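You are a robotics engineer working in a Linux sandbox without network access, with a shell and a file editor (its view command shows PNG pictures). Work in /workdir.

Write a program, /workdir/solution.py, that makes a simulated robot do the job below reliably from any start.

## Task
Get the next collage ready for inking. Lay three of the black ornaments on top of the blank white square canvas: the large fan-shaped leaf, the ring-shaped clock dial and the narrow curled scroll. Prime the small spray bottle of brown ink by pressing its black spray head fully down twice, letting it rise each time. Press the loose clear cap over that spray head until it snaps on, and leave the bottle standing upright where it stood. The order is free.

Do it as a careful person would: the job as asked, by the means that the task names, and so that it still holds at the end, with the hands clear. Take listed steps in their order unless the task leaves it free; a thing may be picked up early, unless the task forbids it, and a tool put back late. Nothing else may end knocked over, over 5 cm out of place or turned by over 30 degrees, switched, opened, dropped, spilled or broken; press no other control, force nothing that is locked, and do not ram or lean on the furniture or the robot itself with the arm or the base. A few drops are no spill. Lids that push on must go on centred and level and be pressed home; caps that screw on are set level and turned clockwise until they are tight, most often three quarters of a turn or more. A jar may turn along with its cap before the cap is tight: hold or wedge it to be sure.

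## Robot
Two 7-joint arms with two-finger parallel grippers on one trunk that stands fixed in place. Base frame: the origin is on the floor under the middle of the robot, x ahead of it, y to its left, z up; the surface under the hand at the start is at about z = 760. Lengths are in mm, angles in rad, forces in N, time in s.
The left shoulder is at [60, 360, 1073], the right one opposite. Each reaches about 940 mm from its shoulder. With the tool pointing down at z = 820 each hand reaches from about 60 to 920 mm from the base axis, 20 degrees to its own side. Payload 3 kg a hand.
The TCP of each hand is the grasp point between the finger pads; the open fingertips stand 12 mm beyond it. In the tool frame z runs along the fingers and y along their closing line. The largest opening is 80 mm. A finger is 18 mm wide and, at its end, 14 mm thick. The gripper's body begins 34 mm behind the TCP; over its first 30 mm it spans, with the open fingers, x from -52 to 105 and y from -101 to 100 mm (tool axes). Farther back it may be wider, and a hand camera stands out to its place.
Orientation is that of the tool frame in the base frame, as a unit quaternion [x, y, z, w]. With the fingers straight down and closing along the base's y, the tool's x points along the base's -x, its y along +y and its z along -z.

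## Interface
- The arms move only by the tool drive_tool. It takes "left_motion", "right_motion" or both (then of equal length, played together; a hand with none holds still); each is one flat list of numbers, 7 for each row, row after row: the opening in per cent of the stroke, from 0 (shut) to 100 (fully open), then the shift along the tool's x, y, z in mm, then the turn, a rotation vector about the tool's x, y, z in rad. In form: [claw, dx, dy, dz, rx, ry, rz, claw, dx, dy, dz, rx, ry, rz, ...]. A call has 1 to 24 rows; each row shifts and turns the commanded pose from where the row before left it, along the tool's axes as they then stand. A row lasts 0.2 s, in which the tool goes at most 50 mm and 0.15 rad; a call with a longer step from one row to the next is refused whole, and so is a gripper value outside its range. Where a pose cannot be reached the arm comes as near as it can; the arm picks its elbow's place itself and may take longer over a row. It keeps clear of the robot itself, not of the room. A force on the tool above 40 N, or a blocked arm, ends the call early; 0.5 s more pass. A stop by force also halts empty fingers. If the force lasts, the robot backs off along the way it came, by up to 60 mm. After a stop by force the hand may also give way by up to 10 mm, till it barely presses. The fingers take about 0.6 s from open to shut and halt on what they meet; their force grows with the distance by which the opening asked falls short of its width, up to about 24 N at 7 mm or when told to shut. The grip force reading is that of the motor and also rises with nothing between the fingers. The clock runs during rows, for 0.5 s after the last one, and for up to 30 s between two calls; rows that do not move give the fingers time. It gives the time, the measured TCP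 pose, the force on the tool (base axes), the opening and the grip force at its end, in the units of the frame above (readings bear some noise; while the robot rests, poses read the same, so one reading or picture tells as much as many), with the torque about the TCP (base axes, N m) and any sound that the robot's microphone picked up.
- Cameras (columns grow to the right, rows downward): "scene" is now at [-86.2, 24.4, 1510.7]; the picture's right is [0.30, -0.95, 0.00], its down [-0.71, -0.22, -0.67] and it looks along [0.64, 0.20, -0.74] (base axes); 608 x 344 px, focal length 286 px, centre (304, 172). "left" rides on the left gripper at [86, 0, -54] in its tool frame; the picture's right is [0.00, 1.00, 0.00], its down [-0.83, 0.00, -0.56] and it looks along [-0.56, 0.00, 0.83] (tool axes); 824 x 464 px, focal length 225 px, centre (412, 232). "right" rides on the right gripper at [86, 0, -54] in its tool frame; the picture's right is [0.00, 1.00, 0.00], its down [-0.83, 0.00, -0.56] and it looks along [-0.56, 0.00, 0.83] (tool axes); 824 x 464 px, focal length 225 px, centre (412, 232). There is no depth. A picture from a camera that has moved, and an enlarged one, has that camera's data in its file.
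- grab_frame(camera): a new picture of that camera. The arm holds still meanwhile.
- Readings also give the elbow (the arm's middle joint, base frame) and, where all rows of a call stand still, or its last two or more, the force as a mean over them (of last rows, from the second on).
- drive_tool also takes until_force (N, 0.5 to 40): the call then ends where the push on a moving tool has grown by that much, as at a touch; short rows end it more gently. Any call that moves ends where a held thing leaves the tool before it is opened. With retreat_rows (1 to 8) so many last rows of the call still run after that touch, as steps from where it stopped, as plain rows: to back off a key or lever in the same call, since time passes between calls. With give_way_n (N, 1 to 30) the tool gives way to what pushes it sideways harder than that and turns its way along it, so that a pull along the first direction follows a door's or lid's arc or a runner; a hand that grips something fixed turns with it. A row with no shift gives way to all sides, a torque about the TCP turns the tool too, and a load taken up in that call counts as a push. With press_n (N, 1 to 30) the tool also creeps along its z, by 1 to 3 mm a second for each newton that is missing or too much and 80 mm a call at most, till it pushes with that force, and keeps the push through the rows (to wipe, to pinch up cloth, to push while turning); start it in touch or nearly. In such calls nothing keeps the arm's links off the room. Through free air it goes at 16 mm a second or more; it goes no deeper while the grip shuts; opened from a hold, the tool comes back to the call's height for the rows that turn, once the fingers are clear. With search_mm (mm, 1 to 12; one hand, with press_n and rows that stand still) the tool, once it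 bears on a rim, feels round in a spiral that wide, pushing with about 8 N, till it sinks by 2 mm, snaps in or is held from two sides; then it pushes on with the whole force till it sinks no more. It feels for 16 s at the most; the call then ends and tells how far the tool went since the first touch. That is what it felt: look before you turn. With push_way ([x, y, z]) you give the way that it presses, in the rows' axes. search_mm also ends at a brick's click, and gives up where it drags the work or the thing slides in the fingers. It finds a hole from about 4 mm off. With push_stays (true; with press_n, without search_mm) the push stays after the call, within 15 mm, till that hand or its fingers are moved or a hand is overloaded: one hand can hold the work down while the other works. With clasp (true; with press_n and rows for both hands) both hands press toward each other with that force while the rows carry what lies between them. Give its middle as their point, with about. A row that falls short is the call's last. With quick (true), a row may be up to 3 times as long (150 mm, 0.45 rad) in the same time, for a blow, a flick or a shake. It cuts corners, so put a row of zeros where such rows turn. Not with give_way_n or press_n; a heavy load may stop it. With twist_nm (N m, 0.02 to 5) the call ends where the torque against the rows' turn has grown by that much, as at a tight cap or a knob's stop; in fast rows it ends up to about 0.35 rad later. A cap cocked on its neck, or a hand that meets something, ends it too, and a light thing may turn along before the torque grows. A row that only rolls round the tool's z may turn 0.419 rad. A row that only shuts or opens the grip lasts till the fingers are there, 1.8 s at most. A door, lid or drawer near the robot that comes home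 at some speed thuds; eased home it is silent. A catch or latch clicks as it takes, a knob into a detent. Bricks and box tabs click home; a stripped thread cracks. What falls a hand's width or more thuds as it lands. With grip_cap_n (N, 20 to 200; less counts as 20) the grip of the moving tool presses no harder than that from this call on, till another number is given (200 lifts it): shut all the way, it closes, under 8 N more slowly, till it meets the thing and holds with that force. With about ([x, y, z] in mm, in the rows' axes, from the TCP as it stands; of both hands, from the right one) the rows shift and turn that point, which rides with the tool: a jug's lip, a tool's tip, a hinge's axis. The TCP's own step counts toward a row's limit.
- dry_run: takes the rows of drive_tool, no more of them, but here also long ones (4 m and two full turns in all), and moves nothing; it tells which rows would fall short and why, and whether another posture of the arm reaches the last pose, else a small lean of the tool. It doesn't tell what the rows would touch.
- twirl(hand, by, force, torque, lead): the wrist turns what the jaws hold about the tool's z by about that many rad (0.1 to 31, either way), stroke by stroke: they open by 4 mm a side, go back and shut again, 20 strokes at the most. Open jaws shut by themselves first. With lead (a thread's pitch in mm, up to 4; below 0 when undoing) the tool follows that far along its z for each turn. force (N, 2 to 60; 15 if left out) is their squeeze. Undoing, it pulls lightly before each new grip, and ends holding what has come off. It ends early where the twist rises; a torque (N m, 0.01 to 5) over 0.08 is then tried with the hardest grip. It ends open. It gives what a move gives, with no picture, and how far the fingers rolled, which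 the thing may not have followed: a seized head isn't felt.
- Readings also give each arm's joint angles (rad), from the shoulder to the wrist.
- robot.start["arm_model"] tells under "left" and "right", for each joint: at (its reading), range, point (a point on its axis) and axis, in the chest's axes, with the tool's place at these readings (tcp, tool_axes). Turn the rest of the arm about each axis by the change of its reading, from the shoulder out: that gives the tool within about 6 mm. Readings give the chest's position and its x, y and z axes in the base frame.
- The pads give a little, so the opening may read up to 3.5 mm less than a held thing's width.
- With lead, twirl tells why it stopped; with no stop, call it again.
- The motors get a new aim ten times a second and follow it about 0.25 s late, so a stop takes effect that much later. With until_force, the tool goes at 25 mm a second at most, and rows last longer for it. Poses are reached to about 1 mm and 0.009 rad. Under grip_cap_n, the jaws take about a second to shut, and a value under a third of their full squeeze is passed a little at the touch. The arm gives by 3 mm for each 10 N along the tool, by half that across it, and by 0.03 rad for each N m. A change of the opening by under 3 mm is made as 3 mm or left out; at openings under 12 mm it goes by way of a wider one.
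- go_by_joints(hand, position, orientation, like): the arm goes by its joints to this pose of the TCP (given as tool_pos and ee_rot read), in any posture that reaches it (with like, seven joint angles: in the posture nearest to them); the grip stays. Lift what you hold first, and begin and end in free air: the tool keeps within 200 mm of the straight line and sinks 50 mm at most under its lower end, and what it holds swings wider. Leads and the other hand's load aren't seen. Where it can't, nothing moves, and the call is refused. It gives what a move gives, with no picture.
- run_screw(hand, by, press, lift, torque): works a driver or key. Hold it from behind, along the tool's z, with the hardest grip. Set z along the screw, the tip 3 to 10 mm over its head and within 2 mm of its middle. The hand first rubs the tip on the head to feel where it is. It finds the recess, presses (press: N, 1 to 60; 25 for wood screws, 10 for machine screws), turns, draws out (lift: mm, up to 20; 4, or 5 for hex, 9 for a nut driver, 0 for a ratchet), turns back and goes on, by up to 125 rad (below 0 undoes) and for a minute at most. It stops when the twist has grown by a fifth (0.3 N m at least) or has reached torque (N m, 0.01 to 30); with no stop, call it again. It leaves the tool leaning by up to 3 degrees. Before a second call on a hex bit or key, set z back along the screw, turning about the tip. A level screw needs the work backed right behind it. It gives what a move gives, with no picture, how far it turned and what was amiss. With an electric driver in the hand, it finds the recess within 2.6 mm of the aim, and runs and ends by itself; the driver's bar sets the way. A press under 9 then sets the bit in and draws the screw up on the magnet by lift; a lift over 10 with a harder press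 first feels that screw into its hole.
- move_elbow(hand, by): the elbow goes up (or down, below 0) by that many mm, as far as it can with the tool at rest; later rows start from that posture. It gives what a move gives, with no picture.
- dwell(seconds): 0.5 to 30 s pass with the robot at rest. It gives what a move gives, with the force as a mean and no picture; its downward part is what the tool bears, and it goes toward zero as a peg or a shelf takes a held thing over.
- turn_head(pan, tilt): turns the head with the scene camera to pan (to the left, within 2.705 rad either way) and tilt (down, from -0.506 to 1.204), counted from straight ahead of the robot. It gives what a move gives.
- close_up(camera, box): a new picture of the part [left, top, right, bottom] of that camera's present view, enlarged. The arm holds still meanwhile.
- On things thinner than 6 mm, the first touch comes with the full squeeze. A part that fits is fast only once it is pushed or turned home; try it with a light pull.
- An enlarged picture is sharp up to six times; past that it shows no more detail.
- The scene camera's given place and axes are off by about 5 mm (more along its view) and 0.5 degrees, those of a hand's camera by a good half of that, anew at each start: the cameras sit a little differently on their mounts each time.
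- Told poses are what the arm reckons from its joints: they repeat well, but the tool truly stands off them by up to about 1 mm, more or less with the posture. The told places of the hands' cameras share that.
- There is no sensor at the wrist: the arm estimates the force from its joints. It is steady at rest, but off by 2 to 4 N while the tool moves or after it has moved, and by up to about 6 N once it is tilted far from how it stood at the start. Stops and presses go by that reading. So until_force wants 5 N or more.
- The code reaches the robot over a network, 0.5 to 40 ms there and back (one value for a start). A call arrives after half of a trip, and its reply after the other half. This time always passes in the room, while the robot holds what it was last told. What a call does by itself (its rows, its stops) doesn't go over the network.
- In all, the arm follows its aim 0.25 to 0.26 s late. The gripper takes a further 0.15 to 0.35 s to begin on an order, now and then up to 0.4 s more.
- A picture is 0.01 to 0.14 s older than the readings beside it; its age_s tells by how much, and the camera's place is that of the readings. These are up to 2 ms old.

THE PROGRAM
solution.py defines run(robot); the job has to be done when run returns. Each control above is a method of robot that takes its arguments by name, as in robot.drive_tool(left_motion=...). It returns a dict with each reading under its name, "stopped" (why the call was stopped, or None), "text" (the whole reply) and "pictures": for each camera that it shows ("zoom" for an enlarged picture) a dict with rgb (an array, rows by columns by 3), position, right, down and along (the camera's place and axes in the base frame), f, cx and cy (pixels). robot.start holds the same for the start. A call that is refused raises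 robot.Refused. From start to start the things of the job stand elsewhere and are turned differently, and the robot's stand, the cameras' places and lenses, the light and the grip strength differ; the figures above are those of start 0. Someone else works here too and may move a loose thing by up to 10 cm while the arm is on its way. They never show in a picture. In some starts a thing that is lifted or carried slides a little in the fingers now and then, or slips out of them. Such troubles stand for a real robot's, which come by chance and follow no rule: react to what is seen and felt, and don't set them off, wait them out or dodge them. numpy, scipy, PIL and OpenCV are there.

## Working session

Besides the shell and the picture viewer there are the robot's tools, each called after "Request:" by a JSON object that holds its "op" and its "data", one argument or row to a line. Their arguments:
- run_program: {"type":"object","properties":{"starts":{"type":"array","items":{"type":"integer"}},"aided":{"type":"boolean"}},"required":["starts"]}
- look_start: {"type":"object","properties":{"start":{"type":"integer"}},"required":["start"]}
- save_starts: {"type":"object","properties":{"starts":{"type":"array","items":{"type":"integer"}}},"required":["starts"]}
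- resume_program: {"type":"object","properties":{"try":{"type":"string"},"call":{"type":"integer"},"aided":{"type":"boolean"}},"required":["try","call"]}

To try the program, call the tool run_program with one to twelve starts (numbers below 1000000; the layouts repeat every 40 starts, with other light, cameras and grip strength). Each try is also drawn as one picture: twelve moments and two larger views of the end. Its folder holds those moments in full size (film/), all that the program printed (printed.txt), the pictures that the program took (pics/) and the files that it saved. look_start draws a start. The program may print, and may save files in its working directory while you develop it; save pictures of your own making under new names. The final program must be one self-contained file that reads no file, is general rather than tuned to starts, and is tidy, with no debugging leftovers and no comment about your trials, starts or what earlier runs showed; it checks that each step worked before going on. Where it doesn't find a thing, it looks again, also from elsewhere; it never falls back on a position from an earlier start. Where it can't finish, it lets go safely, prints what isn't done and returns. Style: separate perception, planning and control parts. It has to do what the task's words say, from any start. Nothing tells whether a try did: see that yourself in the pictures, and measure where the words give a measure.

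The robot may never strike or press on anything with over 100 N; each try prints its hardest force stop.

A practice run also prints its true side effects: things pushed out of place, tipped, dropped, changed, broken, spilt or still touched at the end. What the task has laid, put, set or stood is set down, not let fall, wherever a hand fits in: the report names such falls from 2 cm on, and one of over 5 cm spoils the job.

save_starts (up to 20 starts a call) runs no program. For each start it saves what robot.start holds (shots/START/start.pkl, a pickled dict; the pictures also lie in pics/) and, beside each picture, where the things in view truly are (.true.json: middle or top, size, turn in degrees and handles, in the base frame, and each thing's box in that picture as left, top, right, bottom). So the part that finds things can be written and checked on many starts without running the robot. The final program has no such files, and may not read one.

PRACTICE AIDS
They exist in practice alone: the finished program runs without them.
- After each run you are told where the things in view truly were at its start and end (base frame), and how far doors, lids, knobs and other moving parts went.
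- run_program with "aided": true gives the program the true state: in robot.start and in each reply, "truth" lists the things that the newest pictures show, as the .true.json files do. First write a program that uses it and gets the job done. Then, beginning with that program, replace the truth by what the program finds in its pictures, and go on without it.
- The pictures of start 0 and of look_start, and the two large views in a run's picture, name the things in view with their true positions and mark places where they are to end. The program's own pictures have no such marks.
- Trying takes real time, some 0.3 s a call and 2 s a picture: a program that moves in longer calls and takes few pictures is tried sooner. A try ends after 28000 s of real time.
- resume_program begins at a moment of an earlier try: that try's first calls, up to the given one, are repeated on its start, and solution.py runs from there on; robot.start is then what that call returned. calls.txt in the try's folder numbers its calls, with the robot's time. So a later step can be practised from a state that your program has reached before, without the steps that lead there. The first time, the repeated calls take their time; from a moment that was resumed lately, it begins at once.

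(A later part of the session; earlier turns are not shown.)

View /workdir/v/a.png

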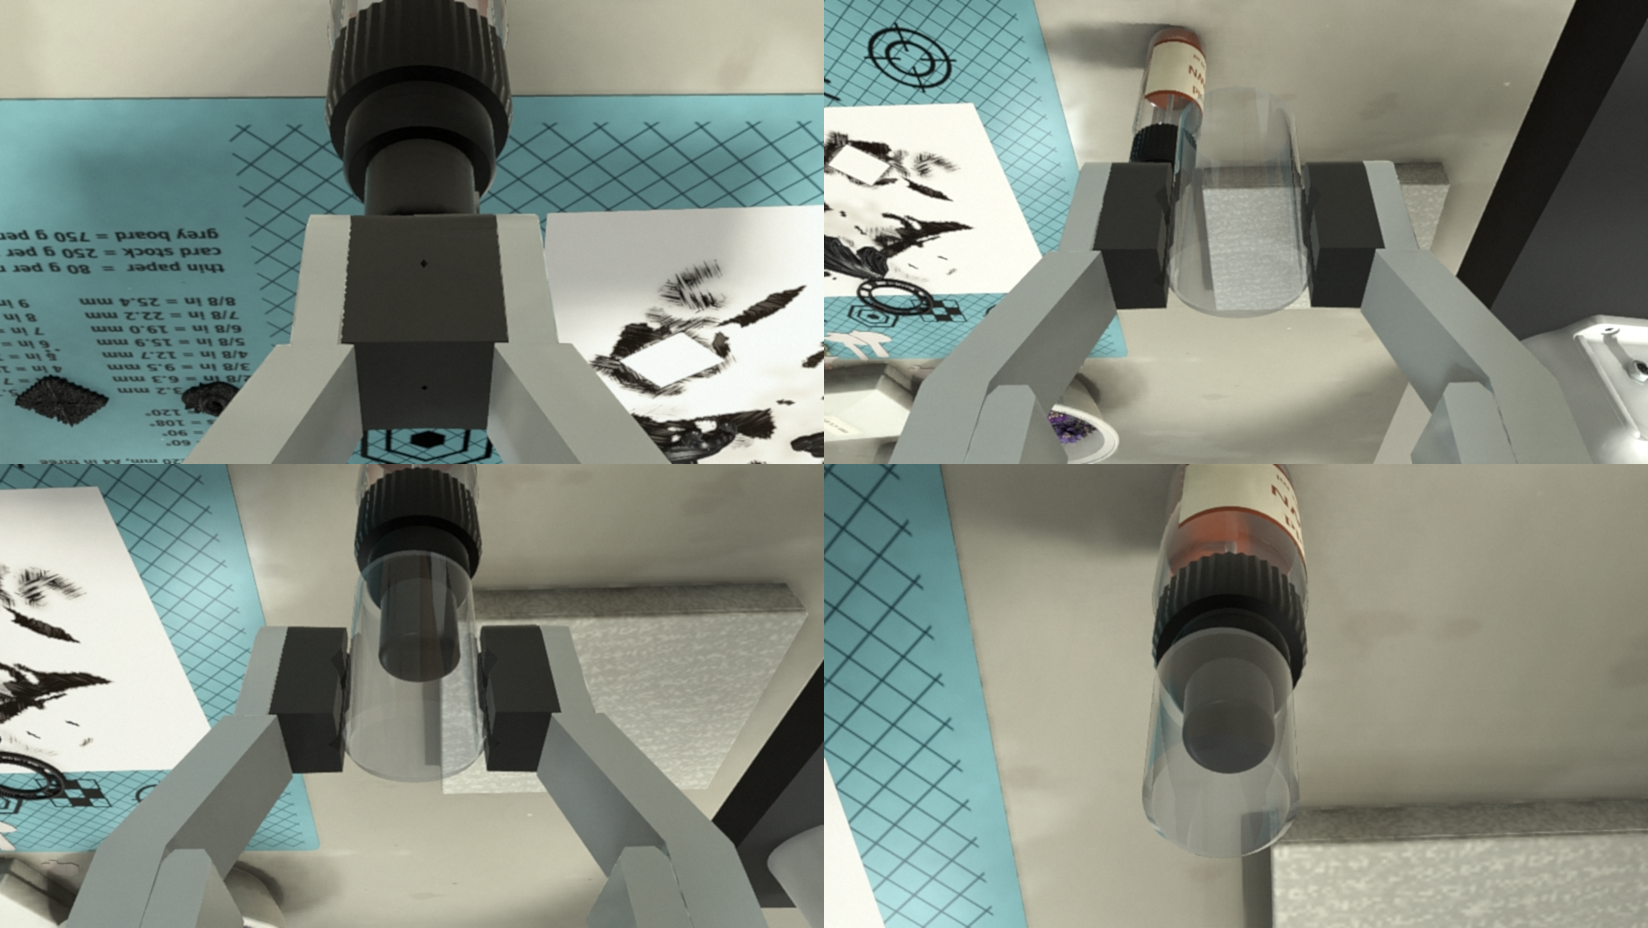

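```bash
cd /workdir && df -h . | tail -1 && mkdir -p src && cat > src/a_geom.py <<'E'
import cv2
import numpy as np
from scipy import ndimage
from scipy.optimize import least_squares, minimize
from scipy.spatial.transform import Rotation

# ======================================================================
# Geometry (mm, rad, N; base frame unless said otherwise)
# ======================================================================

TABLE_Z = 760.0
TOOL_DOWN = np.diag([-1.0, 1.0, -1.0])
SHOULDERS = {"left": np.array([60.0, 360.0, 1073.0]), "right": np.array([60.0, -360.0, 1073.0])}
TIP = 12.3                      # fingertips beyond the TCP
STROKE = 80.0


def turn(vector):
    return Rotation.from_rotvec(vector).as_matrix()


def turn2(angle):
    c, s = np.cos(angle), np.sin(angle)
    return np.array([[c, -s], [s, c]])


def heading(angle):
    return np.array([np.cos(angle), np.sin(angle)])


def wrap(angle):
    return (angle + np.pi) % (2 * np.pi) - np.pi


def at_height(xy, z):
    """Points of the plan (..., 2) lifted to the height z."""
    xy = np.asarray(xy, float)[..., :2]
    return np.concatenate([xy, np.broadcast_to(z, xy.shape[:-1])[..., None]], axis=-1)


class Pose:
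    """A tool pose: the TCP, the heading that its camera looks along, and a lean off the vertical."""

    def __init__(self, point, yaw=0.0, lean=(0.0, 0.0)):
        self.point = np.array(point, float)
        self.yaw = float(yaw)
        self.lean = np.array(lean, float)

    @classmethod
    def from_axes(cls, point, axes):
        swing = np.cross([0.0, 0.0, -1.0], axes[:, 2])
        size = np.linalg.norm(swing)
        swing = swing * (np.arctan2(size, -axes[2, 2]) / size if size > 1e-9 else 0.0)
        flat = turn(-swing) @ axes @ TOOL_DOWN
        return cls(point, np.arctan2(flat[1, 0], flat[0, 0]), swing[:2])

    @property
    def axes(self):
        return turn([*self.lean, 0.0]) @ turn([0.0, 0.0, self.yaw]) @ TOOL_DOWN

    def moved(self, shift):
        return Pose(self.point + shift, self.yaw, self.lean)

    def at_z(self, z):
        return Pose(at_height(self.point, z), self.yaw, self.lean)

    def toward(self, other, share):
        return Pose(self.point + share * (other.point - self.point),
                    self.yaw + share * (other.yaw - self.yaw),
                    self.lean + share * (other.lean - self.lean))


class Patch:
    """A rectangle of the plan as a raster: rows run along x, columns along y."""

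    def __init__(self, low, high, step):
        self.low, self.step = np.array(low, float), float(step)
        self.shape = tuple(np.round((np.array(high) - self.low) / step).astype(int) + 1)

    @classmethod
    def around(cls, centre, half, step):
        return cls(np.array(centre[:2]) - half, np.array(centre[:2]) + half, step)

    def points(self):
        return self.to_plan(np.stack(np.indices(self.shape), axis=-1))

    def to_plan(self, cells):
        return self.low + np.asarray(cells) * self.step

    def to_cells(self, xy):
        return (np.asarray(xy)[..., :2] - self.low) / self.step

    def sample(self, raster, xy, outside=0.0):
        cells = np.moveaxis(self.to_cells(xy), -1, 0)
        return ndimage.map_coordinates(raster, cells, order=1, cval=outside)

    def fill(self, outline):
        raster = np.zeros(self.shape, np.uint8)
        corners = np.round(self.to_cells(outline)[:, ::-1] * 16).astype(np.int32)
        return cv2.fillPoly(raster, [corners], 1, shift=4).astype(bool)


class View:
    """A picture with its camera. The columns of axes are the picture's right, its down and its line of sight."""

    def __init__(self, rgb, position, axes, focal, centre):
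        self.rgb, self.position, self.axes = rgb, np.array(position, float), np.array(axes, float)
        self.focal, self.centre = float(focal), np.array(centre, float)

    @classmethod
    def from_picture(cls, picture):
        axes = np.column_stack([picture["right"], picture["down"], picture["along"]])
        return cls(picture["rgb"], picture["position"], Rotation.from_matrix(axes).as_matrix(),
                   picture["f"], (picture["cx"], picture["cy"]))

    def corrected(self, mount_error):
        """The view with its camera shifted and turned (six numbers, in the camera's own axes)."""
        return View(self.rgb, self.position + self.axes @ mount_error[:3],
                    self.axes @ turn(mount_error[3:]), self.focal, self.centre)

    def project(self, points):
        local = (np.asarray(points, float) - self.position) @ self.axes
        return self.centre + self.focal * local[..., :2] / np.maximum(local[..., 2:], 1e-3)

    def on_plane(self, pixels, z):
        rays = at_height((np.asarray(pixels, float) - self.centre) / self.focal, 1.0) @ self.axes.T
        return self.position[:2] + rays[..., :2] * ((z - self.position[2]) / rays[..., 2:])

    def sees(self, points, border=1.0):
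        pixels = self.project(points)
        return np.all((pixels > border) & (pixels < np.array(self.rgb.shape[1::-1]) - border), axis=-1)

    def plan(self, patch, z):
        """The picture as it would lie on the level plane z, and where it covers the patch."""
        points = at_height(patch.points(), z)
        pixels = (self.project(points) - 0.5).astype(np.float32)
        source = self.rgb.astype(np.float32)
        shrink = np.median(np.linalg.norm(np.diff(pixels[:, patch.shape[1] // 2], axis=0), axis=-1))
        if shrink > 1.5:
            source = cv2.GaussianBlur(source, (0, 0), min(0.4 * shrink, 5.0))
        return cv2.remap(source, pixels, None, cv2.INTER_LINEAR, borderMode=cv2.BORDER_REPLICATE), self.sees(points)
E
cat > src/x_ctl.py <<'E'


LOG = open('log.txt', 'w')
def say(*a): print(*a, file=LOG, flush=True)

def wind(side, pose):
    az = np.arctan2(*(pose.point - SHOULDERS[side])[1::-1])
    mid = az + (-0.785 if side == 'left' else 0.785)
    return Pose(pose.point, mid + wrap(pose.yaw - mid), pose.lean)

class Arm:
    def __init__(self, robot, side, shared):
        self.robot, self.side, self.shared = robot, side, shared
        self.claw = 100.0
        self.mount_error = np.zeros(6)
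        view = View.from_picture(robot.start['pictures'][side])
        pose = self.pose
        self.mount = pose.axes.T @ (view.position - pose.point), pose.axes.T @ view.axes
        self.lens = view
    @property
    def r(self): return self.shared['r']
    @property
    def pose(self):
        return wind(self.side, Pose.from_axes(self.r[self.side + '_tool_pos'], Rotation.from_quat(self.r[self.side + '_ee_rot']).as_matrix()))
    @property
    def force(self): return np.array(self.r[self.side + '_ft_force'])
    @property
    def width(self): return self.r[self.side + '_width']
    def drive(self, rows, **kw):
        for i in range(0, len(rows), 24):
            r = self.shared['r'] = self.robot.drive_tool(**{self.side + '_motion': [float(v) for row in rows[i:i + 24] for v in row]}, **kw)
            if r['stopped']: break
            if 'out of reach' in r['text']: say('REACH', [l for l in r['text'].split('\n') if 'reach' in l])
        return r
    def go(self, *goals, step=45.0, rest=0, **kw):
        rows, here = [], self.pose
        for goal in goals:
            goal = wind(self.side, goal)
            ang = abs(goal.yaw - here.yaw) + np.linalg.norm(goal.lean - here.lean)
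            n = max(1, int(np.ceil(max(np.linalg.norm(goal.point - here.point) / step, ang / 0.14))))
            for i in range(n):
                a, b = here.toward(goal, i / n), here.toward(goal, (i + 1) / n)
                rows.append([self.claw, *(a.axes.T @ (b.point - a.point)), *Rotation.from_matrix(a.axes.T @ b.axes).as_rotvec()])
            here = goal
        return self.drive(rows + [[self.claw, 0, 0, 0, 0, 0, 0]] * rest, **kw)
    def settle(self, goal, tol=0.3):
        for _ in range(4):
            if np.linalg.norm(self.pose.point - goal.point) < tol: break
            self.go(goal, rest=1)
    def still(self, n=2, **kw): return self.drive([[self.claw, 0, 0, 0, 0, 0, 0]] * n, **kw)
    def dz(self, d, n=1, **kw): return self.drive([[self.claw, 0, 0, d / n, 0, 0, 0]] * n, **kw)
    def eye_at(self, eye, yaw, lean=(0, 0)):
        pose = Pose(eye, yaw, lean)
        return pose.moved(-pose.axes @ self.mount[0])
    def look(self, points):
        pose = self.pose
        cam = View(None, pose.point + pose.axes @ self.mount[0], pose.axes @ self.mount[1], self.lens.focal, self.lens.centre)
        px = cam.project(points)
        size = np.array([824., 464.])
        lo, hi = np.clip(px.min(0), 0, size), np.clip(px.max(0), 0, size)
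        half = size / 2 * max(np.max((hi - lo) / size), 1 / 6)
        mid = np.clip((lo + hi) / 2, half, size - half)
        r = self.shared['r'] = self.robot.close_up(camera=self.side, box=[int(round(v)) for v in (*(mid - half), *(mid + half))])
        return View.from_picture(r['pictures']['zoom']).corrected(self.mount_error)

def square(c, half, z):
    return at_height(np.array(c[:2]) + np.array([[-1, -1], [-1, 1], [1, 1], [1, -1]]) * half, z)
def brief(arm, tag):
    r = arm.r; s = arm.side
    extra = [l[:100] for l in r['text'].split('\n') if not l.startswith(('time_s', 'left_', 'right_', 'chest', 'head pan', 'left joints', 'right joints', 'truth', 'stopped'))]
    say(tag, 'p', r[s + '_tool_pos'], 'F', r[s + '_ft_force'], 'w', r[s + '_width'], 'g', r[s + '_gripper_force'], (r['stopped'] or '')[:70], extra or '')
def truth(r, name):
    for t in r['truth']:
        if t['name'] == name or (name in t['name'] and 'ornament' in t['name']): return t
PARK = {'left': Pose([330, 520, 1080]), 'right': Pose([330, -520, 1080])}
E
cat > src/x_collect.py <<'E'

import pickle
def run(robot):
    shared = {'r': robot.start}
    arms = {s: Arm(robot, s, shared) for s in ('left', 'right')}
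    L, R = arms['left'], arms['right']
    D = {'survey': [], 'calib': {'left': [], 'right': []}, 'close': {}, 'truth': {}}
    def note():
        for t in shared['r']['truth']: D['truth'][t['name']] = t
    def raw(v): return dict(rgb=v.rgb, position=v.position, axes=v.axes, focal=v.focal, centre=v.centre)
    note()
    R.go(PARK['right'])
    for side, sg, ys in (('left', 1, 240), ('right', -1, -220)):
        A = arms[side]
        for ex, spans in ((590, ((520, 720), (690, 930))), (270, ((195, 380), (350, 570)))):
            A.go(A.eye_at([ex, ys, 1180], 0), rest=2)
            for x0, x1 in spans:
                D['survey'].append((side, raw(A.look(at_height([[x0, ys - 270], [x0, ys + 270], [x1, ys - 270], [x1, ys + 270]], 760))))); note()
        spot = np.array([620, sg * 60.])
        for yaw, h, back, tilt in ((0.9, 260, 0, 0), (-0.5, 220, 120, 0), (-1.9, 300, -40, 0.35), (-3.2, 240, 40, 0)):
            yaw *= sg
            A.go(A.eye_at([*(spot - back * heading(yaw)), 760 + h], yaw, tilt * heading(yaw + np.pi / 2)), rest=2)
            D['calib'][side].append(raw(A.look(square(spot, 75, 760)))); note()
        if side == 'left': A.go(PARK[side])
    def close(A, name, half, z, yaw=0, n=3):
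        c = np.array(D['truth'][name]['centre'][:2]) + np.random.uniform(-3, 3, 2)
        out = []
        for back, sd in ((0, 0), (70, 70), (70, -70))[:n]:
            A.go(A.eye_at([*(c - back * heading(yaw) + sd * heading(yaw + np.pi / 2)), max(z + 150, 985)], yaw), rest=2)
            out.append(raw(A.look(square(c, half, z)))); note()
        D['close'][name] = (A.side, out)
    close(R, 'brown ink mister clear overcap', 20, 791, n=2)
    close(R, 'brown ink mister spray head', 20, 860, n=2)
    c = np.array(D['truth']['brown ink mister spray head']['centre'][:2])
    R.go(R.eye_at([*c, 1010], np.pi), rest=2); D['close']['bottle2'] = ('right', [raw(R.look(square(c, 20, 860)))])
    far = D['truth']['scroll ornament']['centre'][0] > 790
    if far: close(R, 'scroll ornament', 45, 763)
    R.go(PARK['right'])
    if not far: close(L, 'scroll ornament', 45, 763)
    close(L, 'acanthus leaf ornament', 45, 763, n=1)
    close(L, 'clock dial ornament', 45, 763)
    c = np.array(D['truth']['blank canvas']['centre'][:2])
    L.go(L.eye_at([*(c - [50, 0]), 1100], 0), rest=2); D['close']['canvas'] = ('left', [raw(L.look(square(c, 115, 777)))])
    pickle.dump(D, open('data.pkl', 'wb'))
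E
cat src/a_geom.py src/x_ctl.py src/x_collect.py > solution.py
```

```text
/dev/vda        252G  1.6G   80G   2% /
```

Request:
{"op": "run_program", "data": {
  "starts": [0,9],
  "aided": true
}}

```text
start 0: the program crashed; ended at 5 s after 3 calls; force stops 0; side effects: none; picture: runs/006_start0/film.png
truly, at the start (base frame, mm): acanthus leaf ornament middle [682.0, 122.0, 764.0], turned -90.0 degrees; blank canvas middle [340.0, 386.0, 768.0], turned -145.0 degrees; clock dial ornament middle [747.0, 158.0, 763.0], turned -19.0 degrees; scroll ornament middle [700.0, 42.0, 763.0], turned -90.0 degrees; brown ink mister spray head middle [420.0, -70.0, 859.0], slid to -0.0 (shut 0.0, open 5.0); brown ink mister pump collar middle [420.0, -70.0, 806.0], turned -90.0 degrees; teal ink mister spray head middle [580.0, -380.0, 859.0], slid to -0.0 (shut 0.0, open 5.0); teal ink mister clear overcap middle [580.0, -380.0, 856.0], turned -90.0 degrees; teal ink mister pump collar middle [580.0, -380.0, 806.0], turned -90.0 degrees; teal ink mister middle [580.0, -380.0, 797.0], turned -90.0 degrees; filigree diamond ornament middle [650.0, -210.0, 762.0], turned -90.0 degrees; keyhole ornament middle [650.0, -150.0, 763.0], turned -90.0 degrees; paper violet middle [558.0, 342.0, 789.0], turned -90.0 degrees; paper violet middle [616.0, 328.0, 789.0], turned -90.0 degrees; paper violet middle [593.0, 371.0, 789.0], turned -90.0 degrees; gold wax tin lid middle [826.0, -234.0, 778.0], turned -90.0 degrees
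truly, at the end (base frame, mm): acanthus leaf ornament middle [682.0, 122.0, 764.0], turned -90.0 degrees; blank canvas middle [340.0, 386.0, 768.0], turned -145.0 degrees; clock dial ornament middle [747.0, 158.0, 763.0], turned -19.0 degrees; scroll ornament middle [700.0, 42.0, 763.0], turned -90.0 degrees; brown ink mister spray head middle [420.0, -70.0, 859.0], slid to -0.0 (shut 0.0, open 5.0); brown ink mister pump collar middle [420.0, -70.0, 806.0], turned -90.0 degrees; paper violet middle [616.0, 328.0, 789.0], turned -90.0 degrees; teal ink mister spray head middle [580.0, -380.0, 859.0], slid to -0.0 (shut 0.0, open 5.0); teal ink mister clear overcap middle [580.0, -380.0, 856.0], turned -90.0 degrees; paper violet middle [639.0, 376.0, 789.0], turned -90.0 degrees; stout mushroom cut-out middle [709.0, 269.0, 761.0], turned -90.0 degrees; felt wax dauber middle [550.0, -480.0, 793.0], turned -90.0 degrees; tall mushroom cut-out middle [734.0, 274.0, 761.0], turned -90.0 degrees; paper violet middle [593.0, 371.0, 789.0], turned -90.0 degrees; paper violet middle [558.0, 342.0, 789.0], turned -90.0 degrees; tiny paper flower middle [761.0, 275.0, 763.0], turned -90.0 degrees
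truly, parts that move: brown ink mister spray head slides from 0 (shut) to 5 (open) mm: -0 at the start, -0 to -0 on the way, -0 at the end; teal ink mister spray head slides from 0 (shut) to 5 (open) mm: -0 at the start, -0 to -0 on the way, -0 at the end
Traceback (most recent call last):
  File "solution.py", line 234, in run
    D['survey'].append((side, raw(A.look(at_height([[x0, ys - 270], [x0, ys + 270], [x1, ys - 270], [x1, ys + 270]], 760))))); note()
                                  ~~~~~~^^^^^^^^^^^^^^^^^^^^^^^^^^^^^^^^^^^^^^^^^^^^^^^^^^^^^^^^^^^^^^^^^^^^^^^^^^^^^^^^^^
  File "solution.py", line 197, in look
    pose = self.pose
           ^^^^^^^^^
  File "solution.py", line 165, in pose
    return wind(self.side, Pose.from_axes(self.r[self.side + '_tool_pos'], Rotation.from_quat(self.r[self.side + '_ee_rot']).as_matrix()))
                                          ~~~~~~^^^^^^^^^^^^^^^^^^^^^^^^^
KeyError: 'left_tool_pos'

start 9: the program crashed; ended at 4 s after 3 calls; force stops 0; side effects: none; picture: runs/006_start9/film.png
truly, at the start (base frame, mm): acanthus leaf ornament middle [782.0, 22.0, 764.0], turned -90.0 degrees; blank canvas middle [415.0, 255.0, 768.0], turned -1.0 degrees; clock dial ornament middle [685.0, 96.0, 762.0], turned -65.0 degrees; scroll ornament middle [800.0, -58.0, 763.0], turned -90.0 degrees; brown ink mister spray head middle [520.0, -170.0, 859.0], slid to -0.0 (shut 0.0, open 5.0); brown ink mister pump collar middle [520.0, -170.0, 806.0], turned -90.0 degrees; brown ink mister middle [520.0, -170.0, 797.0], turned -90.0 degrees; brown ink mister clear overcap middle [490.0, -270.0, 775.0], turned -90.0 degrees; paper violet middle [658.0, 242.0, 789.0], turned -90.0 degrees; paper violet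 middle [656.0, 298.0, 789.0], turned -90.0 degrees; paper violet middle [693.0, 272.0, 789.0], turned -90.0 degrees; trinket dish middle [693.0, 272.0, 782.0], turned -90.0 degrees; paper violet middle [715.0, 228.0, 789.0], turned -90.0 degrees; pressed sisal pad middle [693.0, 272.0, 774.0], turned -90.0 degrees; paper violet middle [704.0, 316.0, 789.0], turned -90.0 degrees; teal ink mister spray head middle [680.0, -480.0, 859.0], slid to -0.0 (shut 0.0, open 5.0)
truly, at the end (base frame, mm): acanthus leaf ornament middle [782.0, 22.0, 764.0], turned -90.0 degrees; blank canvas middle [415.0, 255.0, 768.0], turned -1.0 degrees; clock dial ornament middle [685.0, 96.0, 762.0], turned -65.0 degrees; scroll ornament middle [800.0, -58.0, 763.0], turned -90.0 degrees; brown ink mister spray head middle [520.0, -170.0, 859.0], slid to -0.0 (shut 0.0, open 5.0); brown ink mister pump collar middle [520.0, -170.0, 806.0], turned -90.0 degrees; paper violet middle [658.0, 242.0, 789.0], turned -90.0 degrees; paper violet middle [693.0, 272.0, 789.0], turned -90.0 degrees; paper violet middle [715.0, 228.0, 789.0], turned -90.0 degrees; paper violet middle [656.0, 298.0, 789.0], turned -90.0 degrees; paper violet middle [739.0, 276.0, 789.0], turned -90.0 degrees; paper violet middle [704.0, 316.0, 789.0], turned -90.0 degrees; trinket dish middle [693.0, 272.0, 782.0], turned -90.0 degrees; pressed sisal pad middle [693.0, 272.0, 774.0], turned -90.0 degrees; cloud cut-out middle [788.0, 232.0, 760.0], turned -90.0 degrees; stout mushroom cut-out middle [809.0, 169.0, 761.0], turned -90.0 degrees
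truly, parts that move: brown ink mister spray head slides from 0 (shut) to 5 (open) mm: -0 at the start, -0 to -0 on the way, -0 at the end; teal ink mister spray head slides from 0 (shut) to 5 (open) mm: -0 at the start, -0 to -0 on the way, -0 at the end
Traceback (most recent call last):
  File "solution.py", line 234, in run
    D['survey'].append((side, raw(A.look(at_height([[x0, ys - 270], [x0, ys + 270], [x1, ys - 270], [x1, ys + 270]], 760))))); note()
                                  ~~~~~~^^^^^^^^^^^^^^^^^^^^^^^^^^^^^^^^^^^^^^^^^^^^^^^^^^^^^^^^^^^^^^^^^^^^^^^^^^^^^^^^^^
  File "solution.py", line 197, in look
    pose = self.pose
           ^^^^^^^^^
  File "solution.py", line 165, in pose
    return wind(self.side, Pose.from_axes(self.r[self.side + '_tool_pos'], Rotation.from_quat(self.r[self.side + '_ee_rot']).as_matrix()))
                                          ~~~~~~^^^^^^^^^^^^^^^^^^^^^^^^^
KeyError: 'left_tool_pos'
```

```bash
cd /workdir && python3 - <<'E'
s=open('src/x_ctl.py').read()
s=s.replace("r = self.shared['r'] = self.robot.close_up(camera=self.side, box=[int(round(v)) for v in (*(mid - half), *(mid + half))])",
"r = self.robot.close_up(camera=self.side, box=[int(round(v)) for v in (*(mid - half), *(mid + half))])\n        self.shared['r'] = {**self.shared['r'], 'truth': r.get('truth', [])}")
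open('src/x_ctl.py','w').write(s)
E
cat src/a_geom.py src/x_ctl.py src/x_collect.py > solution.py
```

```text
(no output)
```

Request:
{"op": "run_program", "data": {
  "starts": [9],
  "aided": true
}}

```text
start 9: the program ran to its end; ended at 87 s after 60 calls; force stops 0; side effects: none; picture: runs/007_start9/film.png
truly, at the start (base frame, mm): acanthus leaf ornament middle [782.0, 22.0, 764.0], turned -90.0 degrees; blank canvas middle [415.0, 255.0, 768.0], turned -1.0 degrees; clock dial ornament middle [685.0, 96.0, 762.0], turned -65.0 degrees; scroll ornament middle [800.0, -58.0, 763.0], turned -90.0 degrees; brown ink mister spray head middle [520.0, -170.0, 859.0], slid to -0.0 (shut 0.0, open 5.0); brown ink mister pump collar middle [520.0, -170.0, 806.0], turned -90.0 degrees; brown ink mister middle [520.0, -170.0, 797.0], turned -90.0 degrees; brown ink mister clear overcap middle [490.0, -270.0, 775.0], turned -90.0 degrees; paper violet middle [658.0, 242.0, 789.0], turned -90.0 degrees; paper violet middle [656.0, 298.0, 789.0], turned -90.0 degrees; paper violet middle [693.0, 272.0, 789.0], turned -90.0 degrees; trinket dish middle [693.0, 272.0, 782.0], turned -90.0 degrees; paper violet middle [715.0, 228.0, 789.0], turned -90.0 degrees; pressed sisal pad middle [693.0, 272.0, 774.0], turned -90.0 degrees; paper violet middle [704.0, 316.0, 789.0], turned -90.0 degrees; teal ink mister spray head middle [680.0, -480.0, 859.0], slid to -0.0 (shut 0.0, open 5.0)
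truly, at the end (base frame, mm): acanthus leaf ornament middle [782.0, 22.0, 764.0], turned -90.0 degrees; blank canvas middle [415.0, 255.0, 768.0], turned -1.0 degrees; clock dial ornament middle [685.0, 96.0, 762.0], turned -65.0 degrees; scroll ornament middle [800.0, -58.0, 763.0], turned -90.0 degrees; brown ink mister spray head middle [520.0, -170.0, 859.0], slid to -0.0 (shut 0.0, open 5.0); brown ink mister pump collar middle [520.0, -170.0, 806.0], turned -90.0 degrees; paper violet middle [658.0, 242.0, 789.0], turned -90.0 degrees; paper violet middle [656.0, 298.0, 789.0], turned -90.0 degrees; paper violet middle [693.0, 272.0, 789.0], turned -90.0 degrees; trinket dish middle [693.0, 272.0, 782.0], turned -90.0 degrees; pressed sisal pad middle [693.0, 272.0, 774.0], turned -90.0 degrees; paper violet middle [704.0, 316.0, 789.0], turned -90.0 degrees; paper violet middle [715.0, 228.0, 789.0], turned -90.0 degrees; paper violet middle [739.0, 276.0, 789.0], turned -90.0 degrees; teal ink mister spray head middle [680.0, -480.0, 859.0], slid to -0.0 (shut 0.0, open 5.0); teal ink mister clear overcap middle [680.0, -480.0, 856.0], turned -90.0 degrees
truly, parts that move: brown ink mister spray head slides from 0 (shut) to 5 (open) mm: -0 at the start, -0 to -0 on the way, -0 at the end; teal ink mister spray head slides from 0 (shut) to 5 (open) mm: -0 at the start, -0 to -0 on the way, -0 at the end; water mister spray head slides from 0 (shut) to 5 (open) mm: -0 at the start, -0 to -0 on the way, -0 at the end
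```

```bash
cd /workdir && cat runs/007_start9/log.txt; cat > dv.py <<'E'
import sys, pickle, glob, time
sys.path.insert(0,'/workdir/src')
from a_geom import *
def load(path):
    D = pickle.load(open(path,'rb'))
    V = lambda d: View(**d)
    D['survey'] = [(s, V(v)) for s, v in D['survey']]
    D['calib'] = {s: [V(v) for v in l] for s, l in D['calib'].items()}
    D['close'] = {n: (s, [V(v) for v in l]) for n, (s, l) in D['close'].items()}
    return D
def save(name, rgb):
    rgb = np.clip(rgb,0,255).astype(np.uint8)
    cv2.imwrite(name, np.ascontiguousarray(rgb[..., ::-1]) if rgb.ndim == 3 else rgb)
def gam(im, g=0.5): return 255 * (np.clip(im,0,255) / 255.) ** g
def tile(ims, cols):
    ims=[np.dstack([i]*3) if i.ndim==2 else i for i in ims]
    h=max(i.shape[0] for i in ims);w=max(i.shape[1] for i in ims)
    M=np.zeros(((len(ims)+cols-1)//cols*h,cols*w,3),np.float32)
    for k,i in enumerate(ims): M[k//cols*h:k//cols*h+i.shape[0],k%cols*w:k%cols*w+i.shape[1]]=i
    return M
E
python3 - <<'E'
from dv import *
D=load('runs/007_start9/data.pkl')
P=Patch((170,-560),(960,560),0.7)
M=np.zeros(P.shape+(3,),np.float32); best=np.full(P.shape,1e9)
for s,v in D['survey']:
    print(s,v.focal/225,v.position)
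    im,ok=v.plan(P,762)
    d=np.linalg.norm(P.points()-v.position[:2],axis=-1)
    u=ok&(d<best); M[u]=im[u]; best[u]=d[u]
save('v/a.png',M)
E
```

```text
REACH ['right hand out of reach, approached as far as the arm can: row 20 (row 20: the arm is stretched; short by 17.0 mm and 0.105 rad)']
REACH ['right hand out of reach, approached as far as the arm can: row 1 (row 1: the arm is stretched; short by 20.0 mm and 0.122 rad)']
REACH ['left hand out of reach, approached as far as the arm can: row 16 (row 16: the arm is stretched; short by 32.0 mm and 0.0 rad)']
left 2.090222222222222 [ 590.4  240.5 1180. ]
left 2.7293333333333334 [ 590.4  240.5 1179.9]
left 2.070222222222222 [ 270.3  239.5 1180.1]
left 2.6515555555555554 [ 270.4  239.5 1180.1]
right 2.096888888888889 [ 588.3 -219.7 1179.4]
right 2.7457777777777777 [ 588.3 -219.7 1179.4]
right 2.070222222222222 [ 269.9 -220.9 1179.9]
right 2.6515555555555554 [ 270.1 -220.9 1179.8]
```

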